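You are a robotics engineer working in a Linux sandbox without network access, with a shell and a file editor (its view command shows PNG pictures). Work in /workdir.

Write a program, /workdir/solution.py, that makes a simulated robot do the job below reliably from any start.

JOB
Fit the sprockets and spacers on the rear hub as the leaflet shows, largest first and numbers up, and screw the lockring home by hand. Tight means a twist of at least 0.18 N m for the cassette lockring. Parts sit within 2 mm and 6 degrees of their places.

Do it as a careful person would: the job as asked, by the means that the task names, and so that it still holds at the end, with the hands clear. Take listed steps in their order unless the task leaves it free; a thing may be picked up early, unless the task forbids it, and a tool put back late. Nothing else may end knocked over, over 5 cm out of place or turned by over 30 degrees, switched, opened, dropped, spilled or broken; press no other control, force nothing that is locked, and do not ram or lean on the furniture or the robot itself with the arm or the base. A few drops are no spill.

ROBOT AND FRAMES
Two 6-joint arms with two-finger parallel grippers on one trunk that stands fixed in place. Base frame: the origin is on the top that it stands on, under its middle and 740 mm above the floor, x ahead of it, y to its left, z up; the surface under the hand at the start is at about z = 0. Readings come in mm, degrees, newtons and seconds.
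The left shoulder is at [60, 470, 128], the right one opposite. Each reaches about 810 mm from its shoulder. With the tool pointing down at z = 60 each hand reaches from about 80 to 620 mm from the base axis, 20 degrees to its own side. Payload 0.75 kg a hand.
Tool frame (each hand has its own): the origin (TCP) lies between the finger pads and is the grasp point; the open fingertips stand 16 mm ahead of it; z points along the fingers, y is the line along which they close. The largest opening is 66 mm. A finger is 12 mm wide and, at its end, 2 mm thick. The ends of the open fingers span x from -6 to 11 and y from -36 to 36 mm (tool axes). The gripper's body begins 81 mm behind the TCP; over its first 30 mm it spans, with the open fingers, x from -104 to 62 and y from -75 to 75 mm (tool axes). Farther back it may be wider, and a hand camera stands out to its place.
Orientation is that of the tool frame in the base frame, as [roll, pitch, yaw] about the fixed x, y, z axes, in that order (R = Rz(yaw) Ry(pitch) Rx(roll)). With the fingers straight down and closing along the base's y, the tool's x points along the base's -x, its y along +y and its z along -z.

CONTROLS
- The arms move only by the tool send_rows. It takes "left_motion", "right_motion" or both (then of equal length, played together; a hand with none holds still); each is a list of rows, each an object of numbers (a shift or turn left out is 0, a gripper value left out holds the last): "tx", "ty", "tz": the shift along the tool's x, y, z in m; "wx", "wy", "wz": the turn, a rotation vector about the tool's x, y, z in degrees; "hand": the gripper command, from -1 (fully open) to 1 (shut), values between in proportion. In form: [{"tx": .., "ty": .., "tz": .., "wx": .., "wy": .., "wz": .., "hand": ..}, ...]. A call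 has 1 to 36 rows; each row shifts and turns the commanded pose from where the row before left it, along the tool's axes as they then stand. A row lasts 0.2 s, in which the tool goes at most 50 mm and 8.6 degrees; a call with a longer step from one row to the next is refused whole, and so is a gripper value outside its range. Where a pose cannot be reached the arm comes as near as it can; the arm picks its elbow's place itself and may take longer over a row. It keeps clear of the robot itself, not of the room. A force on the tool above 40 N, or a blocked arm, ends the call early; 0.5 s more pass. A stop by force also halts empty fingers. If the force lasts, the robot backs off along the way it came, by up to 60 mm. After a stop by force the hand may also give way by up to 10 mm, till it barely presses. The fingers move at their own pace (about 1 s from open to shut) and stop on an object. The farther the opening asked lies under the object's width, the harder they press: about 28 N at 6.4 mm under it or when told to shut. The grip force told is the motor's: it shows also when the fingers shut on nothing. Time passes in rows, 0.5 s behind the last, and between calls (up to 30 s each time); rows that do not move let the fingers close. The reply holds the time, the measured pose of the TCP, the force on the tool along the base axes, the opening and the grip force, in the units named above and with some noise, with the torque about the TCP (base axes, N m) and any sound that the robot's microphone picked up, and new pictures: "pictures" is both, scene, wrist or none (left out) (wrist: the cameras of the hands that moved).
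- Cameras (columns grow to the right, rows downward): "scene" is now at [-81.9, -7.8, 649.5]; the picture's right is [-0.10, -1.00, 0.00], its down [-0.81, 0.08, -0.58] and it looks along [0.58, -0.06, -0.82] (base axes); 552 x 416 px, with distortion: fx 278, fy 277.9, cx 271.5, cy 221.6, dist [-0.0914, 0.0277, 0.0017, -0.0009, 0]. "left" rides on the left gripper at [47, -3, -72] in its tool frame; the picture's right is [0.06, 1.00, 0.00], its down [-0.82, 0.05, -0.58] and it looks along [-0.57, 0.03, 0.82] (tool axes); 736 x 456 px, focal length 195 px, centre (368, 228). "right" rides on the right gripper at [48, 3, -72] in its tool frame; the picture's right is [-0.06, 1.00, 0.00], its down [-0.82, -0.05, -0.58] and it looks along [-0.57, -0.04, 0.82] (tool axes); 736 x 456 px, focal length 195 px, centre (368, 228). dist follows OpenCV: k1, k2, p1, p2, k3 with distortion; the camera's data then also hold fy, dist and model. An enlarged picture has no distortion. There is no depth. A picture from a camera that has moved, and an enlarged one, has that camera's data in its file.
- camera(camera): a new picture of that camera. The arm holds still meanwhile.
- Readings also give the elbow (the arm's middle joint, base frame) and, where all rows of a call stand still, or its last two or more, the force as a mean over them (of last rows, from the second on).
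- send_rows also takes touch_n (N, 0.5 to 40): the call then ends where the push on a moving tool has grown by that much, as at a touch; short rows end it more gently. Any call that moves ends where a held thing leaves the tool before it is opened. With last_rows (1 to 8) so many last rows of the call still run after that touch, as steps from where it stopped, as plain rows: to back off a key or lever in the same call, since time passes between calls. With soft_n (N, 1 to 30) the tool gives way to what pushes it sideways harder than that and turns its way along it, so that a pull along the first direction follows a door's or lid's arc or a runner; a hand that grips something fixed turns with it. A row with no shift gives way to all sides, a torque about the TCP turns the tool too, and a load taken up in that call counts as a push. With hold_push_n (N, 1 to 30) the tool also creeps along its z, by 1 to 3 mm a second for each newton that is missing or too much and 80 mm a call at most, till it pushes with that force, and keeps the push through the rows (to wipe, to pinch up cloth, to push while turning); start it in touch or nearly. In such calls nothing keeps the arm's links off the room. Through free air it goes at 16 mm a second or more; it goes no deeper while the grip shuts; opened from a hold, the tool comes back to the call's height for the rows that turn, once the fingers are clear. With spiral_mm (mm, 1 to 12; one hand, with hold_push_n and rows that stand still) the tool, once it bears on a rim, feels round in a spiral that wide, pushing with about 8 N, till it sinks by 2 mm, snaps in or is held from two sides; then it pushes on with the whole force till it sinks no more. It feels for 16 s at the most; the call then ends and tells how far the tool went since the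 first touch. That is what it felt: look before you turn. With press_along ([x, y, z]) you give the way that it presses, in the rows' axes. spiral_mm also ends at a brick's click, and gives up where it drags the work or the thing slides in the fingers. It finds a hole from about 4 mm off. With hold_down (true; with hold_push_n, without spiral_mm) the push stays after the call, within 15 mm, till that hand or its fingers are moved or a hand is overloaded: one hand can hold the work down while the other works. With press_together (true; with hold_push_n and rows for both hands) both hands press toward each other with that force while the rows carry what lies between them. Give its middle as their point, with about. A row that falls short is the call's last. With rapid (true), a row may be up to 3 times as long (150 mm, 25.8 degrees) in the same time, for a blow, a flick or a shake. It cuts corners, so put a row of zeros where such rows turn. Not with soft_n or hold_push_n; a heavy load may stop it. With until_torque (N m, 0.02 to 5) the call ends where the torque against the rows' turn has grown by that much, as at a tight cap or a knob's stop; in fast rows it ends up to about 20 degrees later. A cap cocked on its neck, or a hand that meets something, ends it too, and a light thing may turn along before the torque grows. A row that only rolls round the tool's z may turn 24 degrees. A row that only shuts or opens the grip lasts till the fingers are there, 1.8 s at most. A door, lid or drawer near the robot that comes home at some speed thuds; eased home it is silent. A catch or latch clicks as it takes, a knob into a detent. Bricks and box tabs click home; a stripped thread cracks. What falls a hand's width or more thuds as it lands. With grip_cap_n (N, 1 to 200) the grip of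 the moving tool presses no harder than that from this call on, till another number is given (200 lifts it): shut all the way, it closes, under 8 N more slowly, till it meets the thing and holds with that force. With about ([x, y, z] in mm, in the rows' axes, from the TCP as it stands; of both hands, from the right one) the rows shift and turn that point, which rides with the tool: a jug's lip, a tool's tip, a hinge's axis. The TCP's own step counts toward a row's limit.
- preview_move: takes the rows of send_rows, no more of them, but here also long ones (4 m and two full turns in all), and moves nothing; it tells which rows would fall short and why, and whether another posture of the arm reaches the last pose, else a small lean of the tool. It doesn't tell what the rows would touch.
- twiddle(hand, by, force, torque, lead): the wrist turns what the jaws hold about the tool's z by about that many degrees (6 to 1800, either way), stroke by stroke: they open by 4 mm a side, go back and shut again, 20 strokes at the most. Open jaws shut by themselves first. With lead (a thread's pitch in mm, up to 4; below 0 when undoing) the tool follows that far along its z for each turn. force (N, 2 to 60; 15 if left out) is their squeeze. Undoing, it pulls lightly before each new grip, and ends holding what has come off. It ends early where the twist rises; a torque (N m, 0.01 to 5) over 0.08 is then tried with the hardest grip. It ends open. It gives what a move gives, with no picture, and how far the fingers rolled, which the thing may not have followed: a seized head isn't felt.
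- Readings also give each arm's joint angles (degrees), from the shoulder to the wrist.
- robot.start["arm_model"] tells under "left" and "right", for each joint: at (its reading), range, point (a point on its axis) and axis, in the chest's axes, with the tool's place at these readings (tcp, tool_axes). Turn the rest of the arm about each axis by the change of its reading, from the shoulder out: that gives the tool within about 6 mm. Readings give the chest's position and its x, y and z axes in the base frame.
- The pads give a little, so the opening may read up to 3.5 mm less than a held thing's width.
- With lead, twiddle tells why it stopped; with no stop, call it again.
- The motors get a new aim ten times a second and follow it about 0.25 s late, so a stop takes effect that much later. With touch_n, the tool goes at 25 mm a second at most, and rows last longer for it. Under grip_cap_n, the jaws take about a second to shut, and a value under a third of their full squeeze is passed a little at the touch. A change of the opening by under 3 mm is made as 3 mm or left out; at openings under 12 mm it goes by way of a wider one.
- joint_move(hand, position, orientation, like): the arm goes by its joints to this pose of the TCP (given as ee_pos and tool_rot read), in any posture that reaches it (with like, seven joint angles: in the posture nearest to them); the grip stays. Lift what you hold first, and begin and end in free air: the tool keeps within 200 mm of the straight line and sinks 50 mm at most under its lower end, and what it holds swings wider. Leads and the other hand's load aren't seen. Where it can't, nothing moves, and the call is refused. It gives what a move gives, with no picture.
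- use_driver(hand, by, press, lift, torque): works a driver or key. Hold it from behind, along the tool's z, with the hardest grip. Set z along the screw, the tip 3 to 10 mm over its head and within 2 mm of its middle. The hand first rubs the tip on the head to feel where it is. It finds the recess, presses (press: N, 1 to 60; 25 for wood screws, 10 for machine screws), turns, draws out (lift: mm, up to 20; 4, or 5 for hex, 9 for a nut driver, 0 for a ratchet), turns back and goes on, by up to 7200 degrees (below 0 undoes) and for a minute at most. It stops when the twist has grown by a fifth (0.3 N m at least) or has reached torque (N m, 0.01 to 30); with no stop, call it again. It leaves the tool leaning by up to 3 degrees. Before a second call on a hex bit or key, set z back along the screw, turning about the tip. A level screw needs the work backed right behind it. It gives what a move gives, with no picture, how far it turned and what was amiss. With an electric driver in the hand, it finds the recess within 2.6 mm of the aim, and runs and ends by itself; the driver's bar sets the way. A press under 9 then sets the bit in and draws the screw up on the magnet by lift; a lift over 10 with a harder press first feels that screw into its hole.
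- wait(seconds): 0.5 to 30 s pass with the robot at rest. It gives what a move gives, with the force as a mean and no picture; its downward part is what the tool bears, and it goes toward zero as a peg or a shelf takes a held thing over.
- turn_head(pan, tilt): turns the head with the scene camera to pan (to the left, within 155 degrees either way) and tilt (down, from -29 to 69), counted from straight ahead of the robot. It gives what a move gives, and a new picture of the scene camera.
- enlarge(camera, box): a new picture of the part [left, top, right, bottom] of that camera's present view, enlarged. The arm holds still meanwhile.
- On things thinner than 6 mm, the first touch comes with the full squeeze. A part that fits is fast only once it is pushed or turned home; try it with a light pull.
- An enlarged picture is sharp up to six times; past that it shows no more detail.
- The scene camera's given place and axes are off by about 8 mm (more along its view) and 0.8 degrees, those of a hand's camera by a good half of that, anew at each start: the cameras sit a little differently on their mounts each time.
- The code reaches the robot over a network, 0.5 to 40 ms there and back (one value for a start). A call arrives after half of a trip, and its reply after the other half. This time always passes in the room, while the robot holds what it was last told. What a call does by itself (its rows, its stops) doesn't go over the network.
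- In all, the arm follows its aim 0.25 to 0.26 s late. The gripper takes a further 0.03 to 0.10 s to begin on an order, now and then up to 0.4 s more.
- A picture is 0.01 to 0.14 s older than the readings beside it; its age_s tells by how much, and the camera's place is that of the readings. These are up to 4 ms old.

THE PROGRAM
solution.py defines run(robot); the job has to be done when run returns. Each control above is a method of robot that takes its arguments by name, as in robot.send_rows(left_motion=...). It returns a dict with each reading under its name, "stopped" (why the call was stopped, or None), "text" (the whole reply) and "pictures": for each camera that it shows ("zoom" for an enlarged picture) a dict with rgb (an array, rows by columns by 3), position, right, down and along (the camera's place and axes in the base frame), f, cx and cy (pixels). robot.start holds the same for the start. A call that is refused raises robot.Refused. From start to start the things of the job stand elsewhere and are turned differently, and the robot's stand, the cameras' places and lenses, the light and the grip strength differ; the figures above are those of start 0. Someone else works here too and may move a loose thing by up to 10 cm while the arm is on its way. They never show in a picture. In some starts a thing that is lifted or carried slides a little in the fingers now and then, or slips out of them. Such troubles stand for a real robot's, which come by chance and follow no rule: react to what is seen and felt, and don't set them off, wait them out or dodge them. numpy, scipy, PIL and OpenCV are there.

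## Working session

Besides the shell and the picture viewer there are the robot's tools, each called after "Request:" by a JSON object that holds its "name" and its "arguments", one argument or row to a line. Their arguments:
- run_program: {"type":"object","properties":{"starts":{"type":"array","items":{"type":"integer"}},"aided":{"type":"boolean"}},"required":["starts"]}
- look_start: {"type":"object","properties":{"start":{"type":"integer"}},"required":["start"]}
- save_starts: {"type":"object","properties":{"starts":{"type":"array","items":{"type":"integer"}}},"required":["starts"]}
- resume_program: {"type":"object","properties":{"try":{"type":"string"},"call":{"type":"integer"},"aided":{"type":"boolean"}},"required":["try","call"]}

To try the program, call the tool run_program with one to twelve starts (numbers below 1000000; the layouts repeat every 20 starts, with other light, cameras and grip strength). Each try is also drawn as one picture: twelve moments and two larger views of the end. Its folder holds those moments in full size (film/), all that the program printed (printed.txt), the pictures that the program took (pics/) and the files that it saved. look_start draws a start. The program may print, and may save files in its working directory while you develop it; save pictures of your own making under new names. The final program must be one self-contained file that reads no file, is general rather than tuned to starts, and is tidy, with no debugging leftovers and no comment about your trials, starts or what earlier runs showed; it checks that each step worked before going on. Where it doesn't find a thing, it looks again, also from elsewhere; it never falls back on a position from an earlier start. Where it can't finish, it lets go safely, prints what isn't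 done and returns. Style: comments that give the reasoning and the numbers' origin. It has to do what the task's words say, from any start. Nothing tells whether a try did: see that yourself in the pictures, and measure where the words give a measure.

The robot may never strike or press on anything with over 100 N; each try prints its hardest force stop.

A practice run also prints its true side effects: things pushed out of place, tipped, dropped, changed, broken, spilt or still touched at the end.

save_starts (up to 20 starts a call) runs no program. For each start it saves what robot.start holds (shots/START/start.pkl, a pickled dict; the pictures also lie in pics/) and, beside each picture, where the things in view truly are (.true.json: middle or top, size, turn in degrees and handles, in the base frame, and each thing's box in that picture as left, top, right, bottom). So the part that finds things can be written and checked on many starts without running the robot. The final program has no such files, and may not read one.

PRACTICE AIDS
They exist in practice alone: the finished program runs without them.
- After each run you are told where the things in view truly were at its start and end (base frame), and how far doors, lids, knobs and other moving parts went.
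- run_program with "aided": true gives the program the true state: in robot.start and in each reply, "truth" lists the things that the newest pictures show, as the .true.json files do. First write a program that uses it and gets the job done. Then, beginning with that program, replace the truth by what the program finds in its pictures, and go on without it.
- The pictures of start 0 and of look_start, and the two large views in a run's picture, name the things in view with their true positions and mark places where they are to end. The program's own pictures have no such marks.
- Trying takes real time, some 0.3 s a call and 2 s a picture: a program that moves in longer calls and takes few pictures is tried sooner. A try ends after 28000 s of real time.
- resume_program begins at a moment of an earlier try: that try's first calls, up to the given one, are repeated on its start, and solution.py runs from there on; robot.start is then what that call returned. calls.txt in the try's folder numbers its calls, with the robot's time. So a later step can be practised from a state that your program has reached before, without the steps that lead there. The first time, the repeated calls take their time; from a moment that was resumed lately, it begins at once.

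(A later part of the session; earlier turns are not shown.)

```bash
cd /workdir && cat src/g_job.py
```

```text
class Part:
    """A ring-shaped part.  Its origin is the middle of its underside.

    `pad` is the point of the tool (x, z) that is brought to `hold`, a point of the part
    (along the hand's heading, across it, up).  `width` is the opening when it is held.
    """

    def __init__(self, name, shape, radius, home, seat, side, hold, width, lean, pad=(-1.7, TIP), clear=0.0, spare=2.5):
        self.name, self.shape, self.radius, self.seat, self.side = name, shape, radius, seat, side
        self.pad, self.hold, self.width, self.lean = pad, np.array(hold, float), width, lean * DEG
        self.clear, self.spare, self.keyed = clear, spare, name not in ("spacer", "lock")
        self.home = self.pose = flat_pose(*home, BOARD_TOP if name == "lock" else RIB_TOP)
        self.held = None

    def grip_pose(self, heading, ahead=0.0, above=0.0):
        axes = hand_axes(heading, self.lean, True)
        point = self.pose[:3, 3] + turn(UP * heading) @ (self.hold + [ahead, 0, above])
        return pose(point - axes @ [self.pad[0], 0, self.pad[1]], axes)


def parts():
    def spacer(peg, seat):
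        return Part('spacer', SHAPES['spacer'], 21, peg, seat, 'left', (-1.5, 0, -2.5), 40.4, 24)
    return [
        Part('cluster', SHAPES['cluster'], 59, (45, 175), 122, 'left', (-4.8, 29.9, 8.2), 27.5, 8),
        spacer(PEGS[0], 134),
        Part('17', SHAPES['17'], 36, PEGS[3], 137, 'right', (4.5, 0, 1), 64.8, 35, (-8.4, -3), 7, 3.2),
        spacer(PEGS[1], 139),
        Part('15', SHAPES['15'], 32, PEGS[4], 142, 'right', (-1.5, 0, -3), 61.7, 28),
        spacer(PEGS[2], 144),
        Part('13', SHAPES['13'], 28, PEGS[5], 147, 'right', (-1.5, 0, -2.5), 53.8, 28),
        Part('11', SHAPES['11'], 24, PEGS[6], 149, 'right', (-1.5, 0, 0.5), 45.8, 28, spare=1.3)]


def watch(arm, part):
    """See how the part lies in the fingers."""
    guess = arm.tool() @ part.held
    view = arm.look_at(guess[:3, 3], part.radius + 8)
    others = scattered(arm.tool() @ pose((part.pad[0], 0, part.pad[1])), spread((2, 1, 2), (6, 8, 3)), 4000) @ guess
    fit = best_fit(view, part.shape, guess, spread(3, 6), others)
    if part.keyed and fit.share < 0.65:
        # Teeth fit nearly as well a whole tooth further round.
        fit = max([fit] + [Fit([(view, part.shape)], guess @ flat_pose(0, 0, 0, yaw * DEG), spread(3, 6), REACHES)
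                           for yaw in (-16, -12, -8, -4, 4, 8, 12, 16)], key=lambda fit: fit.found)
    note(view, part.name, fit, 'held', 'moved', twist_between(guess, fit.pose) / spread(1, 1), arm.opening)  # dbg
    if fit.share > 0.45:
        spin = 0.0 if part.keyed else yaw_of(inverse(fit.pose) @ guess)
        part.held = inverse(arm.tool()) @ fit.pose @ flat_pose(0, 0, 0, spin)
    elif abs(arm.opening - part.width) > 2.5:
        raise Trouble("the %s is not seen in the fingers" % part.name)
    return view


def heading_for(arm, goals, preferred):
    """The heading nearest to the preferred one that keeps the joints well off their limits at all `goals`."""
    def merit(heading):
        postures = [arm.posture(goal) for goal in goals(heading)]
        room = min(arm.room(q) for q in postures)
        if room < 0 or np.ptp([q[5] for q in postures]) > np.pi:
            return -np.inf
        return min(room, 8 * DEG) - 0.2 * abs(heading - preferred)
    best = max(preferred + np.arange(-40, 41, 8) * DEG, key=merit)
    if merit(best) == -np.inf:
        raise Trouble("the %s arm finds no posture" % arm.side)
    return best


def pick(arm, part, heading):
    opening = min(66, part.width + 10)
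    arm.go(arm.swing(arm.posture(part.grip_pose(heading, 0, 130))), hand=1 - opening / 33)
    for attempt in range(4):
        arm.move(part.grip_pose(heading, 0, 28))
        view = arm.look_at(part.pose[:3, 3], part.radius + 10)
        fit = locate(view, part.shape, part.pose, 4, np.arange(-9, 10, 3) if part.keyed else (0,))
        note(view, part.name, fit, 'located')  # dbg
        if fit.share < 0.5:
            raise Trouble("the %s is not where it was" % part.name)
        part.pose = flat_pose(*fit.pose[:2, 3], part.pose[2, 3], yaw_of(fit.pose))
        settle(arm, part.grip_pose(heading, part.clear, 20 if part.clear else 11), 0.7, 3)
        if part.clear:
            settle(arm, part.grip_pose(heading, part.clear), 1.0, 1.5, 10)
        settle(arm, part.grip_pose(heading), 1.0, 1.0, 10, 1 if part.clear else 3)
        arm.grip(0)
        part.held = inverse(arm.tool()) @ part.pose
        watch(arm, part)
        lying = arm.tool() @ part.held
        depth = apply(lying, (0, 0, 0))[2] - part.pose[2, 3] - (arm.tool() - part.grip_pose(heading))[2, 3]
        log('   grip: lifted %.1f tilt %.1f depth %.1f' % (lying[2, 3] - part.pose[2, 3], tilt_of(lying) / DEG, depth), apply(inverse(part.grip_pose(heading)) @ arm.tool(), (0, 0, 0)))  # dbg
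        if attempt == 3 or lying[2, 3] - part.pose[2, 3] < 1.8 and tilt_of(lying) < 4 * DEG and -1.8 < depth < part.spare:
            break
        let_go(arm, part, heading)
    arm.move(raised(arm.tool(), 25), 10)


def steps(corners, counts):
    """The rows of a path through these corners, with so many rows from each to the next."""
    corners = np.array(corners, float)
    return np.vstack([np.linspace(a, b, n + 1)[1:] for a, b, n in zip(corners, corners[1:], counts)])


def at_hub(part, hub, heading, ahead, across, above, tilt):
    """The tool pose that holds the part so far from the hub's top, its near side lower by `tilt` degrees."""
    frame = flat_pose(0, 0, 0, heading)
    return hub @ frame @ pose((ahead, across, above), turn((0, -tilt * DEG, 0))) @ inverse(frame) @ inverse(part.held)


def see_hub(view, hub):
    steps = np.arange(-2.4, 2.5, 0.3)
    poses = np.array([flat_pose(x, y, 0) @ hub for x in steps for y in steps])
    fit = Fit([(view, NUT)], poses[view.score(NUT, poses, 1.0).argmax()], spread((0.5, 0.5, 0.1), (0.01, 0.01, 1)), (0.4, 0.3))
    note(view, 'hub', fit, 'hub')  # dbg
    return flat_pose(*fit.pose[:2, 3], HUB_TOP) if fit.share > 0.35 else hub


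def thread(arm, part, hub, heading):
    frame = flat_pose(0, 0, 0, heading)

    def at(*place):
        return at_hub(part, hub, heading, *place)

    def where():
        return inverse(hub @ frame) @ arm.tool() @ part.held @ frame

    def press(corners, counts):
        arm.through([at(ahead, across + side, above, tilt) for ahead, across, above, tilt in steps(corners, counts)])
        log('  press ', fmt(where()), arm.force @ frame[:3, :3], '%.1f' % side)  # dbg

    if not part.keyed:
        part.held = part.held @ flat_pose(0, 0, 0, np.arctan2(*arm.tool()[1::-1, 0]) - heading - yaw_of(arm.tool() @ part.held))
    arm.move(at(-2.8, 0, 24, 7))
    for attempt in range(5):
        log('  attempt', attempt)  # dbg
        arm.move(at(-2.8, 0, 9, 7), 10)
        hub = see_hub(watch(arm, part), hub)
        side, push = 0.0, 2.5 if part.name == "cluster" else 1.8
        press([(-2.8, 0, 9, 7), (-2.8, 0, -5, 7)], [7])
        side -= np.clip(where()[1, 3], -1.5, 1.5)
        press([(-2.8, 0, -5, 7), (push, 0, -6, 7)], [8])
        for _ in range(2):
            if abs(where()[1, 3]) > 0.7:
                side -= np.clip(1.3 * where()[1, 3], -2, 2)
                press([(push, 0, -6, 7), (0, 0, -6, 7), (push, 0, -6, 7)], [3, 3])
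        press([(push, 0, -6, 7), (push, 1, -6, 4.7), (push, -1, -6, 2.3), (push / 2, 0, -6, 0)], [3, 3, 3])
        for _ in range(2):
            side /= 2
            press([(push / 2, 0, -6, 0), (-1, 0, -6.5, 0), (0, 1, -7, 0), (0, -1, -7, 0), (0, 0, -7, 0)], [3, 2, 2, 2])
            watch(arm, part)
            if where()[2, 3] < -1.7:
                log('  on', fmt(where()))  # dbg
                return hub
            if where()[2, 3] > -0.5 and tilt_of(where()) < 2.5 * DEG:
                break
        lift_off(arm, part)
    raise Trouble("the %s does not go on" % part.name)


def lift_off(arm, part):
    """Lift the held part off the hub's top, rocking it if it has jammed there."""
    for rock in (0, 2, 3, 4):
        start = arm.tool() @ part.held
        arm.through([raised(start, 12 * t) @ pose(axes=turn(np.r_[polar(rock * DEG, 12 * t), 0])) @ inverse(part.held)
                     for t in np.linspace(0.1, 1, 10)])
        if (arm.tool() @ part.held)[2, 3] > HUB_TOP + 3:
            return
        watch(arm, part)
    raise Trouble("the %s sticks on the hub" % part.name)


def put_back(arm, part, heading):
    arm.move(raised(arm.tool(), HUB_TOP + 25 - (arm.tool() @ part.held)[2, 3]))
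    if not part.keyed:
        part.pose = part.pose @ flat_pose(0, 0, 0, heading + yaw_of(arm.tool() @ part.held) - np.arctan2(*arm.tool()[1::-1, 0]))
    for above in (130, 14):
        arm.move(raised(part.pose, above) @ inverse(part.held))
    watch(arm, part)
    settle(arm, raised(part.pose, 9) @ inverse(part.held), 0.5, 3, 10)
    arm.through([flat_pose(*p) @ part.pose @ inverse(part.held)
                 for p in steps([(0, 0, 9), (0, 0, 1), (1, 0, 0), (0, 1, 0), (-1, 0, -1), (0, -1, -1), (0, 0, -1)], [5, 2, 2, 2, 2, 2])])
    log('  put back', fmt(arm.tool() @ part.held))  # dbg
    let_go(arm, part, heading)
    part.pose = flat_pose(*part.pose[:3, 3])
    arm.move(raised(arm.tool(), 100))


def let_go(arm, part, heading):
    arm.send([arm.q])
    arm.grip(min(66, part.width + 8))
    if part.clear:
        arm.move(pose(turn(UP * heading) @ [part.clear + 1, 0, 0]) @ arm.tool(), 10)
    arm.move(raised(arm.tool(), 25), 10)


def inspect(arm, part, hub):
    view = arm.look_at(hub[:3, 3], part.radius + 12)
    fit = find_hub(view, hub, 2.4)
    note(view, 'hub', fit, 'hub')  # dbg
    if fit.share > 0.4:
        hub = flat_pose(*fit.pose[:2, 3], HUB_TOP)
    poses = np.array([flat_pose(*hub[:2, 3], z) for z in np.arange(part.seat - 1, 156, 1.0)])
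    fit = Fit([(view, part.shape[:2 if part.name == 'cluster' else 1])], poses[view.score(part.shape[:1], poses, 2).argmax()], spread((1, 1, 3), 3), (1, .7, .4, .4))
    note(view, part.name, fit, 'SEATED', part.seat)  # dbg
    arm.move(raised(arm.tool(), 25))
    if fit.pose[2, 3] > part.seat + 2:
        raise Trouble("the %s is not seated" % part.name)
    return hub


def fit_part(arm, part, hub):
    sign = 1 if arm.side == "left" else -1

    def over_hub(heading):
        lying = inverse(part.grip_pose(heading)) @ flat_pose(*part.pose[:3, 3])
        part.held = lying
        return [at_hub(part, hub, heading, 0, 0, above, tilt) for above, tilt in ((-7, 0), (24, 9))]

    def over_part(heading):
        return [part.grip_pose(heading, 0, above) for above in (0, 130)]
    preferred = azimuth(arm, HUB_PLACE) + sign * 36 * DEG
    if part.keyed:
        first = second = heading_for(arm, lambda heading: over_part(heading) + over_hub(heading), preferred)
    else:
        first, second = heading_for(arm, over_part, -8 * DEG), heading_for(arm, over_hub, preferred)
    log('==', part.name, 'headings %.0f %.0f' % (first / DEG, second / DEG), 'preferred %.0f' % (preferred / DEG))  # dbg
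    for attempt in range(3):
        pick(arm, part, first)
        arm.move(raised(arm.tool(), 105))
        watch(arm, part)
        try:
            hub = thread(arm, part, hub, second)
            break
        except Trouble as trouble:
            log('TROUBLE', trouble)  # dbg
            if attempt == 2 or "does not go on" not in str(trouble):
                raise
            put_back(arm, part, first)
    let_go(arm, part, second)
    return inspect(arm, part, hub)


def upright(place, heading, lean=0.0):
    return tips_at(place, hand_axes(heading, lean * DEG, False))


def roll(arm, degrees, pace, **options):
    """Turn the wrist alone, `pace` degrees a row."""
    count = int(np.ceil(abs(degrees) / pace))
    start = arm.aim
    return arm.send([start + np.eye(6)[5] * degrees * DEG * (k + 1) / count for k in range(count)], **options)


def lock_up(arm, hub):
    ring = Part('lock', SHAPES['lock'], 20, (-82, 0), 148, 'left', (0, 0, 9), 37.6, 0, (0, TIP))
    log('== lock')  # dbg
    heading = azimuth(arm, HUB_PLACE) + 75 * DEG
    arm.go(arm.swing(arm.posture(upright(ring.pose[:3, 3] + UP * 170, heading, 0))), hand=-0.5)
    arm.move(upright(ring.pose[:3, 3] + UP * 35, heading))
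    view = arm.look_at(ring.pose[:3, 3] + UP * 10, 30)
    fit = locate(view, ring.shape, ring.pose, 4, (0,))
    note(view, 'lock', fit, 'located')  # dbg
    if fit.share < 0.4:
        raise Trouble("the lockring is not where it was")
    ring.pose = flat_pose(*fit.pose[:2, 3], BOARD_TOP)
    settle(arm, upright(ring.pose[:3, 3] + UP * 20, heading), 0.7, 3)
    settle(arm, upright(ring.pose[:3, 3] + UP * 9, heading), 0.8, 1.0, 10, 3)
    arm.grip(0)
    ring.held = inverse(arm.tool()) @ ring.pose
    arm.move(raised(arm.tool(), 25), 10)
    arm.move(upright(ring.pose[:3, 3] + UP * 139, heading))
    watch(arm, ring)
    arm.move(hub @ flat_pose(0, 0, 5.5) @ inverse(ring.held))
    watch(arm, ring)

    def show(tag):  # dbg
        log('  %-6s' % tag, fmt(inverse(hub) @ arm.tool() @ ring.held), arm.force, arm.reply['left_moment'], arm.opening, (arm.q / DEG)[[2, 5]], str(arm.reply['stopped'])[:30], arm.reply.get('sound'), [l for l in arm.reply['text'].split('\n') if 'ound' in l or 'heard' in l])  # dbg
    height, strained = HUB_TOP, 0
    for stroke in range(24):
        if height > HUB_TOP - 1.2:
            settle(arm, hub @ flat_pose(0, 0, 4) @ inverse(ring.held), 0.5, 1.5, 10)
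            arm.through([hub @ flat_pose(*p) @ inverse(ring.held) for p in
                         steps([(0, 0, 4), (0, 0, -4), (1.5, 0, -5), (0, 1.5, -5), (-1.5, 0, -5), (0, -1.5, -5), (0, 0, -5)], [14, 2, 2, 2, 2, 2])])
            show('down')  # dbg
        end = arm.q[5] - 160 * DEG
        roll(arm, -160, 5, until_torque=0.15)
        show('turned')  # dbg
        twist = 0.0
        while arm.q[5] > end + 5 * DEG and twist < 0.4 and strained < 45:
            roll(arm, -4, 1, rest=3)
            twist = arm.reply['left_moment'][2]
            strained += 4 * (twist > 0.27)
            show('tight')  # dbg
        arm.send([arm.q])
        arm.grip(50)
        arm.move(raised(arm.tool(), 6), 10)
        roll(arm, (end - arm.aim[5]) / DEG + 160, 20)
        view = arm.look_at(hub[:3, 3], 35)
        poses = np.array([flat_pose(*hub[:2, 3], z) for z in np.arange(146, 155, 1.0)])
        fit = Fit([(view, ring.shape)], poses[view.score(ring.shape, poses, 2).argmax()], spread((1, 1, 3), 2), (2, 1, .7, .4, .4))
        note(view, 'lock', fit, 'ring')  # dbg
        height = fit.pose[2, 3]
        if twist >= 0.4 or strained >= 45:
            break
        ring.pose = flat_pose(*fit.pose[:3, 3])
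        settle(arm, upright(ring.pose[:3, 3] + UP * 10.5, heading), 0.7, 1.5, 10, 3)
        arm.grip(0)
        ring.held = inverse(arm.tool()) @ ring.pose
        show('grip'); log('    tips', apply(arm.tool(), (0, 0, TIP)))  # dbg
    else:
        raise Trouble("the lockring does not get tight")
    arm.move(upright(hub[:3, 3] + UP * 45 + [-20, 50, 0], heading))
    if height > 148.5:
        raise Trouble("the lockring is not home")


def experiment(robot):
    _, board = find_board(robot.start['pictures']['scene'], robot.start['pictures']['scene']['dist'])
    arms = {side: Arm(robot, side) for side in ("right", "left")}
    for arm in arms.values():
        arm.board = board
        park(arm, False)
    for arm in arms.values():
        calibrate(arm)
        park(arm)
    robot.keep('cal', arms.values())  # dbg
    hub = flat_pose(*HUB_PLACE, HUB_TOP)
    stack = parts()
    for part, after in zip(stack, stack[1:] + stack[:1]):
        arm = arms[part.side]
        hub = fit_part(arm, part, hub)
        if after.side != part.side:
            park(arm)
    park(arms["left"], False)
    lock_up(arms["left"], hub)
    park(arms["left"], False)
```

```bash
cd /workdir && cat dev/log.py dev/stat.py dev/t17.py dev/show.py dev/rl.py dev/x15.py dev/x13.py; ls runs | tail -30; python3 dev/stat.py 033
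```

```text
import pickle, time, traceback, base64
np.set_printoptions(precision=2, suppress=True, linewidth=170)
class Logged:
    def __init__(s, robot):
        s.r = robot; s.start = robot.start; s.Refused = robot.Refused; s.log = []; s.truth = {}; s.add('start', {}, robot.start); s.notes = []
    def add(s, name, k, r):
        r = dict(r)
        for t in r.get('truth') or []: s.truth[t['name'] + ('' if 'spacer' not in t['name'] else str(sum(1 for u in r['truth'][:r['truth'].index(t)] if 'spacer' in u['name'])))] = t
        if r.get('pictures'): r['pictures'] = {c: dict(p, rgb=cv2.imencode('.png', np.ascontiguousarray(p['rgb']))[1]) for c, p in r['pictures'].items()}
        s.log.append((name, k, r))
    def __getattr__(s, name):
        def f(**k):
            r = getattr(s.r, name)(**k); s.add(name, k, r); return r
        return f
    def note(s, kind, **k): s.notes.append((len(s.log) - 1, kind, k))
    def keep(s, tag, arms, **k):
        s.note('state', name=tag, arms=pickle.dumps([{n: v for n, v in a.__dict__.items() if n not in ('robot', 'reply')} for a in arms]), more=pickle.dumps(k))
    def restore(s):
        st = pickle.loads(base64.b64decode(STATE)); arms = []
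        for d in pickle.loads(st['arms']):
            a = Arm.__new__(Arm); a.fingers = np.eye(4); a.__dict__.update(d); a.robot = s; a.take(s.start); arms.append(a)
        return arms, pickle.loads(st['more'])
    def save(s): pickle.dump((s.log, s.notes), open('log.pkl', 'wb'))
def run(robot):
    r = Logged(robot)
    try: experiment(r)
    except Exception: print(traceback.format_exc()[-1500:])
    finally: r.save()
def fmt(T): return '[%.2f %.2f %.2f | %.1f %.1f %.1f]' % (*T[:3, 3], *(turn_vector(T[:3, :3]) / DEG))
LINES = []
def log(*a): LINES.append('%3d ' % (len(ROBOT.log) - 1) + ' '.join(map(str, a)))
def note(view, name, fit, tag, *more):
    ROBOT.note('fit', cam=view.camera, poses=[(name, fit.pose)], tag=tag, share=fit.share); log(' %-8s' % tag, fmt(fit.pose), 'sh %.2f' % fit.share, *more)
def run(robot):
    global ROBOT
    ROBOT = r = Logged(robot)
    try: experiment(r); log('DONE')
    except Trouble as e: log('TROUBLE', e)
    except Exception: log(traceback.format_exc()[-700:])
    finally: r.save(); open('lines.txt', 'w').write('\n'.join(LINES) + '\n'); print(LINES[-1])
import sys,glob,re
for d in sorted(sum([glob.glob(f'/workdir/runs/{r}*') for r in sys.argv[1:]],[])):
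    T=open(d+'/lines.txt').read(); out=[]
    for b in T.split('== ')[1:]:
        name=b.split()[0]; mv=[[float(x) for x in m.split()] for m in re.findall(r'moved \[([^\]]*)\]',b.split(' grip: ')[-1])]
        n=b.count(' attempt ')+b.count(' down '); z=re.findall(r' on +\[\S+ \S+ (\S+)',b); g=b.count(' grip: ')
        sl=max([max(map(abs,m[:3])) for m in mv[:2]] or [0])
        out.append('%s:%s%d(%s)%s%s'%(name[:2],'g%d,'%g if g>1 else '',n,z[-1][:4] if z else b.count(' turned '),'!%.1f'%sl if sl>.9 else '','T'*b.count('TROUBLE')))
    print(d[14:],' '.join(out),T.strip().split('\n')[-1][4:70])
exec(open('/workdir/dev/rl.py').read())
import os
for d in sorted(sum([glob.glob(f'/workdir/runs/{r}*') for r in sys.argv[1:]],[])):
    T=open(d+'/lines.txt').read()
    if '== 17' not in T: continue
    L,N=pickle.load(open(d+'/log.pkl','rb'))
    i,arms,_=state(N,'cal'); a=[x for x in arms if x.side=='right'][0]
    blk=T.split('== 17')[1].split('\n'); hd=float(blk[0].split()[1])*DEG
    f=[n for n in N if n[1]=='fit' and n[2]['poses'][0][0]=='17']
    P=f[0][2]['poses'][0][1]; F=flat_pose(*P[:2,3],48,hd)
    print(d[14:],'hd %.0f'%(hd/DEG))
    for j in range(f[0][0]+1,f[1][0]):
        a.take(L[j][2]); p=apply(inverse(F)@a.tool(),(-8.4,0,-3))
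        print('   ',j,p-[0,0,1],a.force@F[:3,:3],a.opening) if j>=f[1][0]-5 else 0
    for l in blk[2:6]:
        if ' held  ' in l: print('  ',l[l.index('sh'):])
exec(open('/workdir/dev/rl.py').read())
L,N,rb=load(sys.argv[1])
zs=[i for i,(nm,k,r) in enumerate(L) if 'zoom' in (r.get('pictures') or {})]
sel=eval('zs[%s]'%sys.argv[2]) if len(sys.argv)>2 else zs
w=int(sys.argv[3]) if len(sys.argv)>3 else 500
ims=[]
SH=dict(SHAPES,hub=HUB)
for i in sel:
    for p in L[i][2]['pictures'].values():
        img=(255*(p['rgb']/255.)**.7).astype(np.uint8).copy()
        for j,t,k in N:
            if j==i and t=='fit':
                v=View(p,k['cam'])
                for nm,T in k['poses']: overlay(v,SH[nm],T,img,(255,0,255) if nm=='hub' else (0,255,0))
        cv2.putText(img,str(i),(5,30),0,1,(255,0,0),2);ims.append(img)
sheet(ims,cols=min(len(ims),max(1,1500//w)),w=w)
import pickle,time,sys,glob
exec(''.join(open(f).read() for f in sorted(glob.glob('/workdir/src/[a-z]_*.py'))))
np.set_printoptions(precision=2,suppress=True,linewidth=190)
class Rb: pass
def load(run):
    L,N=pickle.load(open(glob.glob(f'/workdir/runs/{run}*/log.pkl')[0],'rb'))
    for nm,k,r in L:
        for c,p in (r.get('pictures') or {}).items(): p['rgb']=cv2.imdecode(p['rgb'],1)
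    rb=Rb();rb.start=L[0][2]
    return L,N,rb
def sheet(ims,cols=2,out='/tmp/a.png',w=736,gamma=1):
    ims=[cv2.resize((255*(np.clip(i,0,255)/255.)**gamma).astype(np.uint8),(w,w*456//736),interpolation=cv2.INTER_AREA) for i in ims]
    ims+=[ims[0]*0]*(-len(ims)%cols)
    cv2.imwrite(out,np.vstack([np.hstack(ims[j:j+cols]) for j in range(0,len(ims),cols)])[...,::-1])
def overlay(v,shape,T,img=None,col=(0,255,0)):
    img=v.rgb.astype(np.uint8).copy() if img is None else img
    for e in shape:
        px,n,ok=v.trace(e.outline(apply(inverse(T),v.camera[:3,3])),e.along,T)
        for u in px[ok]: cv2.circle(img,(int(round(u[0]*16)),int(round(u[1]*16))),14,col,-1,cv2.LINE_AA,4)
    return img
def state(N,name,rb=None):
    i,t,k=[n for n in N if n[1]=='state' and n[2]['name']==name][-1]
    arms=[]
    for d in pickle.loads(k['arms']):
        a=Arm.__new__(Arm);a.__dict__.update(d);arms.append(a)
    return i,arms,pickle.loads(k['more'])
def experiment(robot):
    _, board = find_board(robot.start['pictures']['scene'], robot.start['pictures']['scene']['dist'])
    arms = {side: Arm(robot, side) for side in ("right", "left")}
    for arm in arms.values():
        arm.board = board
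        park(arm, False)
    rng = np.random.default_rng(int(abs(robot.start['left_ee_pos'][0]) * 10))
    for idx, n in ((6, 22), (0, 36)):
        part = parts()[idx]; arm = arms[part.side]; calibrate(arm); park(arm)
        hub = flat_pose(*HUB_PLACE, HUB_TOP); sign = 1 if arm.side == 'left' else -1
        def over_hub(heading):
            part.held = inverse(part.grip_pose(heading)) @ flat_pose(*part.pose[:3, 3])
            return [at_hub(part, hub, heading, 0, 0, above, tilt) for above, tilt in ((-7, 0), (24, 9))]
        heading = heading_for(arm, lambda h: [part.grip_pose(h, 0, a) for a in (0, 130)] + over_hub(h), azimuth(arm, HUB_PLACE) + sign * 36 * DEG)
        pick(arm, part, heading); arm.move(raised(arm.tool(), 105)); watch(arm, part)
        arm.move(at_hub(part, hub, heading, 0, 0, 24, 0))
        try: trials(arm, part, hub, heading, n, rng, idx == 6)
        except Trouble as e: log('TROUBLE', e)
        if idx == 6: let_go(arm, part, heading); arm.move(raised(arm.tool(), 25)); park(arm)

def trials(arm, part, hub, heading, n, rng, stay):
    F = flat_pose(0, 0, 0, heading)
    def at(*p): return at_hub(part, hub, heading, *p)
    def where(): return inverse(hub @ F) @ arm.tool() @ part.held @ F
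    def go(tag, corners, counts):
        arm.through([at(*p) for p in steps(corners, counts)]); log('  %-6s' % tag, fmt(where()), arm.force @ F[:3, :3])
    res = ''
    for trial in range(n + 8 * stay):
        t, f, d, w, v = rng.choice([5, 7, 9]), rng.choice([0.8, 2.0, 3.2]), rng.choice([-2.5, -5]), rng.choice([0, 1.5]), rng.choice([0, 1.0])
        log('--', part.name, t, f, d, w, v)
        arm.move(at(-2.8, 0, 8, t), 10); view = watch(arm, part)
        steps_ = np.arange(-2.4, 2.5, .3); poses = np.array([flat_pose(x, y, 0) @ hub for x in steps_ for y in steps_])
        fit = Fit([(view, NUT)], poses[view.score(NUT, poses, 1.0).argmax()], spread((.5, .5, .1), (.01, .01, 1)), (.4, .3)); note(view, 'hub', fit, 'hub')
        if fit.share > .35: hub = flat_pose(*fit.pose[:2, 3], HUB_TOP)
        go('slide', [(-2.8, 0, 8, t), (-2.8, 0, d, t), (-2.8 + (f + 2.8) / 3, w, d, t), (-2.8 + (f + 2.8) * 2 / 3, -w, d, t), (f, w / 2, d, t), (f, 0, d, t)], [6, 3, 3, 3, 1])
        go('level', [(f, 0, d, t), (f, v, d, t * 2 / 3), (f, -v, d, t / 3), (f, 0, d, 0)], [3, 3, 3])
        z1 = where()[2, 3]
        go('push', [(f, 0, d, 0), (0, 0, -5, 0), (-1, 0, -5.5, 0), (0, 1, -5.5, 0), (0, -1, -5.5, 0), (0, 0, -5.5, 0)], [3, 2, 2, 2, 2])
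        watch(arm, part); T = where()
        log('RES', part.name, t, f, d, w, v, '%.1f %.1f %.1f' % (z1, T[2, 3], tilt_of(T) / DEG)); res += '+' if T[2, 3] < -1.2 else '.'
        if stay and trial >= n - 1 and T[2, 3] < -1.7: break
        for k in range(4):
            T = arm.tool() @ part.held
            arm.through([pose(T[:3, 3] + UP * (u * 14), turn(turn_vector(T[:3, :3]) * (1 - u * (k % 2))) @ turn(np.r_[polar(2 * DEG * (k > 0), u * 12), 0])) @ inverse(part.held) for u in np.linspace(0, 1, 11)[1:]])
            if where()[2, 3] > 3: break
            log('STUCK'); watch(arm, part)
        else: break
    log(res); print(LINES[-1])
def experiment(robot):
    (R, L), k = robot.restore(); a = L
    a.take(robot.wait(seconds=0.5)); a.aim = a.q.copy()
    lock_up(a, flat_pose(30.46, 0.65, HUB_TOP))
    park(a, False)
026_start2
026_start6
026_start8
026_start9
027_start9
028_start10
028_start11
028_start15
028_start3
028_start5
028_start7
029_start5
030_start11
030_start2
030_start7
031_start11
031_start2
031_start7
032_start0
032_start11
032_start2
032_start7
033_start20
033_start21
033_start23
033_start26
033_start27
033_start30
033_start31
033_start35
033_start20 cl:1(-5.4) sp:1(-9.1) 17:1(-4.9) sp:1(-9.7) 15:1(-4.9) sp:1(-5.8) 13:2(-3.3) 11:4(-2.9) lo:1(11)!1.0 DONE
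033_start21 cl:1(-4.1) sp:1(-8.2) 17:1(-2.2) sp:1(-7.5) 15:1(-4.6) sp:1(-5.0) 13:1(-4.3) 11:g2,1(-2.8) lo:1(9)!2.0 DONE
033_start23 cl:g4,1(0)TT TROUBLE the left arm was stopped: stopped in row 12 (left hand): t
033_start26 cl:1(-3.1)!2.9 sp:1(-11.)!1.4 17:0(0)T TROUBLE the right arm was stopped: stopped in row 4 (right hand): 
033_start27 cl:2(-4.1) sp:1(-6.6) 17:2(-4.3) sp:1(-7.9) 15:1(-7.7) sp:1(-5.9) 13:1(-2.8) 11:2(-1.8) lo:1(9)!1.8 DONE
033_start30 cl:1(-7.8) sp:1(-9.1) 17:0(0)T TROUBLE the right arm was stopped: stopped in row 6 (right hand): 
033_start31 cl:1(-4.6) sp:1(-6.1) 17:0(0)!3.2T TROUBLE the 17 is not seen in the fingers
033_start35 cl:1(-4.3) sp:1(-5.9) 17:1(-4.8) sp:1(-5.7) 15:2(-5.7) sp:0(0)TT TROUBLE the left arm was stopped: stopped in row 10 (left hand): t
```

View /workdir/start0/pics/000_scene.png

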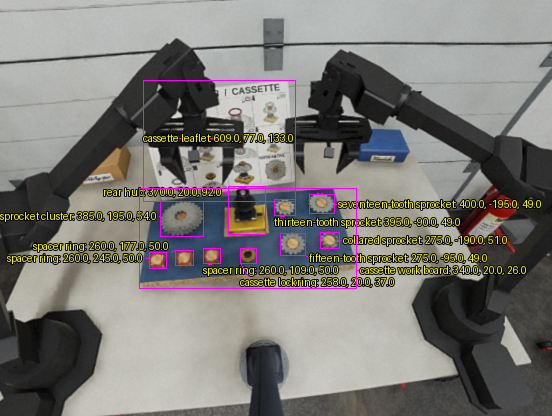

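```bash
cd /workdir && python3 dev/t17.py 033 028 2>&1 | cut -c1-150 | head -120; cat runs/033_start23/lines.txt | cut -c1-200
```

```text
028_start10 hd 24
    95 [11.96  0.43  2.95] [0.7  1.33 2.8 ] 66.1
    96 [11.29  0.37  0.82] [0.55 0.74 2.9 ] 66.1
    97 [5.28 0.92 1.54] [ 6.39  1.32 -2.4 ] 66.1
    98 [4.29 0.45 0.87] [2.85 0.26 1.1 ] 66.1
    99 [ 4.   -0.25  0.98] [3.29 1.49 0.3 ] 65.2
   sh 0.93 moved [-1.22 -0.59  0.73 -0.03 -0.12 -1.69] 65.2
   sh 0.88 moved [-0.51 -0.55 -0.62  0.9   0.37 -1.19] 64.4
   sh 0.80 moved [-0.03  0.01 -0.06 -0.15 -0.16 -0.01] 64.4
028_start15 hd 13
    91 [11.05 -0.05 -0.21] [-0.48 -0.3   3.2 ] 65.9
    92 [ 4.91 -0.73  0.2 ] [ 7.05  4.32 -2.9 ] 65.9
    93 [ 4.71 -0.81  0.19] [ 9.3   4.73 -2.2 ] 65.9
    94 [ 4.31 -0.67  0.  ] [ 2.52  0.24 -3.7 ] 65.9
    95 [ 4.3  -0.45  0.82] [ 0.91 -0.52  0.5 ] 65.3
   sh 0.86 moved [-1.07 -0.44  2.99  0.32  3.12  1.87] 65.3
   sh 0.84 moved [ 0.04 -0.01 -0.06  0.2   0.69 -0.  ] 65.3
   sh 0.77 moved [-1.92 -0.24  1.77  2.67 -1.12  2.06] 64.7
028_start5 hd 22
    98 [11.    0.45 -0.87] [ 3.17  2.5  -0.7 ] 66.0
    99 [ 4.76 -0.24  2.33] [ 4.84  2.36 -3.5 ] 66.0
    100 [4.26 0.43 1.24] [0.07 0.19 2.9 ] 66.0
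    101 [4.37 0.47 1.12] [-1.58  0.1   6.6 ] 66.0
    102 [4.55 0.65 1.2 ] [0.19 0.46 8.6 ] 64.9
   sh 0.89 moved [-0.4   0.41  0.2   0.06  0.01 -0.67] 64.9
   sh 0.87 moved [-0.07  0.   -0.14  0.19 -0.3  -0.01] 64.8
   sh 0.78 moved [-0.    0.01 -0.05 -0.12 -0.22 -0.  ] 64.8
028_start7 hd 24
    111 [11.22 -0.04 -0.01] [-1.49 -0.65  1.6 ] 66.0
    112 [5.45 0.07 2.02] [ 4.43  1.09 -3.  ] 66.0
    113 [ 4.33 -0.09  1.32] [2.94 1.43 1.6 ] 66.0
    114 [ 2.86 -0.46 -0.88] [-0.82 -1.6   1.9 ] 66.0
    115 [ 2.82  0.05 -0.78] [-1.2 -2.2  1.5] 64.2
   sh 0.92 moved [-1.03 -0.64  3.66 -9.32 -0.08  2.07] 64.2
   sh 0.79 moved [-0.13 -0.08  0.06 -0.21 -0.57 -0.13] 64.2
   sh 0.84 moved [-0.35 -0.47  1.24 -2.2  -0.05 -0.95] 63.3
033_start20 hd 22
    95 [12.59 -0.97 19.73] [-3.81 -1.7   1.5 ] 65.9
    96 [11.88  0.35 19.45] [-1.3  -0.55 -2.  ] 65.9
    97 [11.72 -0.29  0.22] [1.45 0.38 3.  ] 65.9
    98 [5.77 0.51 0.35] [ 6.32  1.22 -2.2 ] 65.9
    99 [5.64 0.46 0.81] [7.86 0.49 0.5 ] 64.8
   sh 0.92 moved [-1.62  0.03  1.67  0.65 -2.02 -0.18] 64.8
   sh 0.93 moved [ 0.08 -0.09 -0.12  0.14 -0.04 -0.06] 64.8
033_start21 hd 28
    90 [11.2  -0.98 -2.07] [ 2.41  1.55 -1.2 ] 66.0
    91 [11.63 -0.49  2.02] [ 1.69  1.26 -4.6 ] 66.0
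    92 [13.19  0.02  2.85] [-0.45  0.01  2.6 ] 66.0
    93 [ 5.11  0.21 -0.83] [ 6.48  3.24 -2.2 ] 66.0
    94 [ 4.86  0.11 -0.6 ] [6.22 1.9  0.4 ] 64.7
   sh 0.93 moved [-1.58 -0.6   0.65  0.05  0.14 -0.58] 64.7
   sh 0.88 moved [-0.09 -0.08 -0.29  0.19  0.22 -0.1 ] 64.7
033_start26 hd 23
    89 [14.49  1.77  2.18] [0.62 0.17 3.1 ] 65.9
    90 [11.1  -0.05 -1.63] [ 5.16  2.7  -1.  ] 65.9
    91 [10.9  -0.5  -0.94] [ 2.66  1.15 -3.4 ] 65.9
    92 [5.28 0.46 0.8 ] [ 5.98  3.33 -2.3 ] 65.9
    93 [6.16 0.28 1.84] [ 9.95  2.19 -0.1 ] 63.1
   sh 0.83 moved [-1.45 -0.32  1.29  0.31  0.29 -0.06] 63.1
033_start27 hd 21
    97 [12.09  1.31  0.51] [0.01 0.85 2.5 ] 66.0
    98 [10.53 -0.07 -0.44] [ 0.7   0.16 -0.4 ] 66.0
    99 [12.26  0.03  0.13] [1.95 2.57 1.  ] 66.0
    100 [6.51 0.31 1.38] [ 5.02  1.93 -3.1 ] 66.0
    101 [ 6.07 -0.09  1.86] [7.57 4.38 0.8 ] 64.0
   sh 0.87 moved [-1.26 -0.28  1.15 -0.53 -0.33 -0.3 ] 64.0
   sh 0.84 moved [-0.25 -0.19  0.08  0.24 -0.08  0.05] 64.0
033_start30 hd 22
    85 [12.01 -0.07 19.04] [1.12 1.7  1.3 ] 66.0
    86 [11.61 -0.66  0.95] [1.73 0.27 2.5 ] 66.0
    87 [5.44 0.36 2.19] [ 5.4   3.75 -1.8 ] 66.0
    88 [4.61 0.23 2.6 ] [7.87 4.8  0.  ] 64.0
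   sh 0.86 moved [-1.6  -0.75  1.07 -0.04 -0.15 -0.  ] 64.0
033_start31 hd 31
    91 [10.47 -0.51 -2.11] [-0.63 -0.09  2.2 ] 65.9
    92 [10.25 -1.12 -1.53] [-1.05 -0.77 -2.  ] 65.9
    93 [12.07  0.34 -0.21] [ 1.94  0.7  -2.5 ] 65.9
    94 [ 6.03 -0.64  2.53] [ 5.87  3.36 -2.1 ] 65.9
    95 [ 7.43 -1.77  8.83] [2.47 0.62 2.  ] 0.0
   sh 0.16 moved [ 3.06  3.22  0.95 -1.49 -3.22 -6.4 ] 0.0
033_start35 hd 15
    91 [10.98  0.38 19.55] [-3.81 -3.02  0.4 ] 65.9
    92 [12.95 -0.28  0.81] [-0.58  0.16  2.1 ] 65.9
    93 [12.07  0.11 -0.15] [-0.99 -0.98  1.  ] 65.9
    94 [5.65 0.27 1.07] [ 6.27  3.29 -2.  ] 65.9
    95 [5.28 0.07 1.47] [ 4.71  1.74 -0.5 ] 64.2
   sh 0.89 moved [-1.   -0.38  0.86  0.13 -0.39 -0.71] 64.2
   sh 0.87 moved [-0.04 -0.05 -0.44  0.36 -0.19  0.02] 64.2
 16 right calibrated [1.15 0.75 1.52 0.75 1.11 1.34 2.7 ]
 31 left calibrated [2.1  2.12 1.65 2.24 3.27 3.11 1.22]
 32 == cluster headings -27 -27 preferred -27
 35  located  [45.14 175.11 48.75 | -0.1 -0.3 0.0] sh 0.79
 43  held     [44.53 175.15 50.75 | -6.7 -0.3 1.0] sh 0.74 moved [-0.61  0.04  2.75 -6.65 -0.28  1.01] 28.0
 43    grip: lifted 2.8 tilt 6.7 depth 4.3 [-0.66 -0.04  1.52]
 48  located  [44.63 176.22 48.87 | -0.1 -0.3 1.1] sh 0.79
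 57  held     [44.59 175.71 49.93 | -3.4 -0.3 1.0] sh 0.74 moved [-0.06 -0.51  1.93 -3.38 -0.28 -0.09] 27.6
 57    grip: lifted 1.9 tilt 3.4 depth 2.0 [0.44 0.43 0.08]
 62  located  [44.45 175.70 48.86 | -0.1 -0.3 0.7] sh 0.79
 71  held     [44.57 176.31 50.07 | -3.4 -0.3 1.3] sh 0.72 moved [ 0.12  0.61  2.07 -3.36 -0.26  0.63] 27.6
 71    grip: lifted 2.1 tilt 3.4 depth 2.0 [-0.35 -0.52 -0.15]
 76  located  [44.30 176.23 49.32 | -0.1 -0.3 1.7] sh 0.80
 85  held     [44.47 176.01 49.48 | -1.0 -0.4 2.5] sh 0.71 moved [ 0.16 -0.22  1.48 -1.03 -0.35  0.86] 27.2
 85    grip: lifted 1.5 tilt 1.1 depth 0.1 [ 0.75  0.26 -1.34]
 88  held     [39.96 178.33 173.14 | -0.5 0.3 2.3] sh 0.74 moved [-0.07  0.11 -0.05 -0.04 -0.08  0.12] 27.2
 89   attempt 0
 91  held     [29.47 0.93 164.36 | -2.9 -6.4 -0.2] sh 0.75 moved [ 0.13  0.08  0.01  0.09 -0.01 -0.06] 27.2
 91  hub      [28.87 -0.11 153.00 | -0.0 0.0 -0.1] sh 0.56
 92   press  [-0.21 0.46 -0.65 | -0.0 -7.9 0.0] [ 2.79 -1.72 10.1 ] 0.0
 93   press  [0.70 0.21 -0.91 | 0.1 -7.3 -0.3] [-13.49   9.06   2.7 ] -0.5
 94   press  [-0.10 0.13 -1.31 | -0.0 -0.3 -0.7] [-10.76   9.44   2.  ] -0.5
 95   press  [-0.00 0.10 -1.37 | -0.1 -0.5 -0.7] [ 0.94 -0.08  6.5 ] -0.2
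 96  held     [28.66 -0.50 152.77 | -4.2 -5.9 -1.1] sh 0.74 moved [-0.24 -0.49  1.14 -3.88 -5.56 -0.39] 27.2
 97   press  [-1.29 -0.11 -0.21 | -0.3 -0.8 -1.2] [-6.12  4.51  1.4 ] -0.1
 98  held     [28.51 -0.26 152.71 | -4.2 -5.9 -1.1] sh 0.75 moved [ 0.85 -0.63 -0.09 -3.58 -5.44  0.11] 27.2
100  held     [27.61 0.30 152.73 | -3.5 -5.9 -0.0] sh 0.75 moved [ 0.4  -0.35 -0.89 -0.08 -0.54  1.36] 27.2
101 TROUBLE the left arm was stopped: stopped in row 12 (left hand): the held thing left the tool; the commanded pose is now the measured one
101 TROUBLE the left arm was stopped: stopped in row 12 (left hand): the held thing left the tool; the commanded pose is now the measured one
```

```bash
cd /workdir && grep -n "17" dev/x[5-9].py dev/x1[0-4].py | cut -c1-260; ls runs | head -40; cat dev/x12.py
```

```text
dev/x7.py:10:    back = turn(UP * heading) @ [7.0 * (part.name == '17'), 0, 0]
dev/x7.py:17:    settle(a, pose(back) @ raised(G, 12 + 8 * (part.name == '17')), 0.7, 3)
dev/x7.py:18:    if part.name == '17': settle(a, pose(back) @ G, 1.0, 1.5, 10)
dev/x7.py:50:    if part.name == '17': T = pose(turn(UP * hd) @ [8.0, 0, 0]) @ T; a.move(T, 10)
dev/x7.py:69:    for part, peg in zip(P, [(45, 175), PEGS[0], PEGS[3], PEGS[1], PEGS[4], PEGS[2], PEGS[5], PEGS[6]]): part.pose = flat_pose(*peg, RIB_TOP)
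dev/x8.py:10:    back = turn(UP * heading) @ [-4.0 * (part.name == '17'), 0, 0]
dev/x8.py:18:    if part.name == '17': settle(a, pose(back) @ G, 1.0, 1.5, 10)
dev/x8.py:46:    if part.name == '17': T = pose(turn(UP * hd) @ [-4.0, 0, 0]) @ T; a.move(T, 10)
dev/x8.py:64:        robot.note('fit', cam=v.camera, poses=[('17', f.pose)]); print('     disc', fmt(inverse(F) @ f.pose @ flat_pose(0, 0, 0, heading)), '%.2f' % f.share)
dev/x9.py:10:    back = turn(UP * heading) @ [-4.0 * (part.name == '17'), 0, 0]
dev/x9.py:18:    if part.name == '17': settle(a, pose(back) @ G, 1.0, 1.5, 10)
dev/x9.py:46:    if part.name == '17': T = pose(turn(UP * hd) @ [-4.0, 0, 0]) @ T; a.move(T, 10)
dev/x9.py:64:        robot.note('fit', cam=v.camera, poses=[('17', f.pose)]); return f
dev/x10.py:10:    back = turn(UP * heading) @ [-4.0 * (part.name == '17'), 0, 0]
dev/x10.py:18:    if part.name == '17': settle(a, pose(back) @ G, 1.0, 1.5, 10)
dev/x10.py:46:    if part.name == '17': T = pose(turn(UP * hd) @ [-4.0, 0, 0]) @ T; a.move(T, 10)
dev/x10.py:63:        robot.note('fit', cam=v.camera, poses=[('17', f.pose)]); return f
dev/x11.py:10:    back = turn(UP * heading) @ [-4.0 * (part.name == '17'), 0, 0]
dev/x11.py:18:    if part.name == '17': settle(a, pose(back) @ G, 1.0, 1.5, 10)
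dev/x11.py:46:    if part.name == '17': T = pose(turn(UP * hd) @ [-4.0, 0, 0]) @ T; a.move(T, 10)
dev/x11.py:77:    a.move(G((30, 0, 175), 0, 8)); robot.enlarge(camera='scene', box=[200, 140, 330, 240])
002_start1
003_start0
004_start0
005_start0
006_start2
006_start9
007_start3
007_start9
008_start3
009_start0
009_start4
010_start0
010_start4
011_start0
011_start4
012_start0
012_start4
013_start4
014_start4
015_start4
016_start4
017_start0
017_start4
018_start0
018_start4
019_start0
020_start0
021_start0
022_start0
023_start0
024_start0
025_start0
025_start4
026_start0
026_start1
026_start2
026_start6
026_start8
026_start9
027_start9
def experiment(robot):
    (R, L), k = robot.restore(); a = L
    a.take(robot.wait(seconds=0.5)); a.aim = a.q.copy()
    T = a.tool()
    for z in np.arange(1, 13, 1.0):
        try: a.through([raised(T, -z)], rest=3)
        except Trouble as e: log(str(e)[:100])
        r = robot.enlarge(camera='left', box=[268, 100, 468, 300]) if z % 2 == 0 else {}
        log(z, apply(a.tool(), (0, 0, 16)), a.force, a.reply['left_moment'], a.opening, '%.1f' % (a.q[5] / DEG), [(t['centre'], t['yaw'], t['tilt']) for t in r.get('truth') or [] if 'lockring' in t['name']])
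    print('\n'.join(LINES))
```

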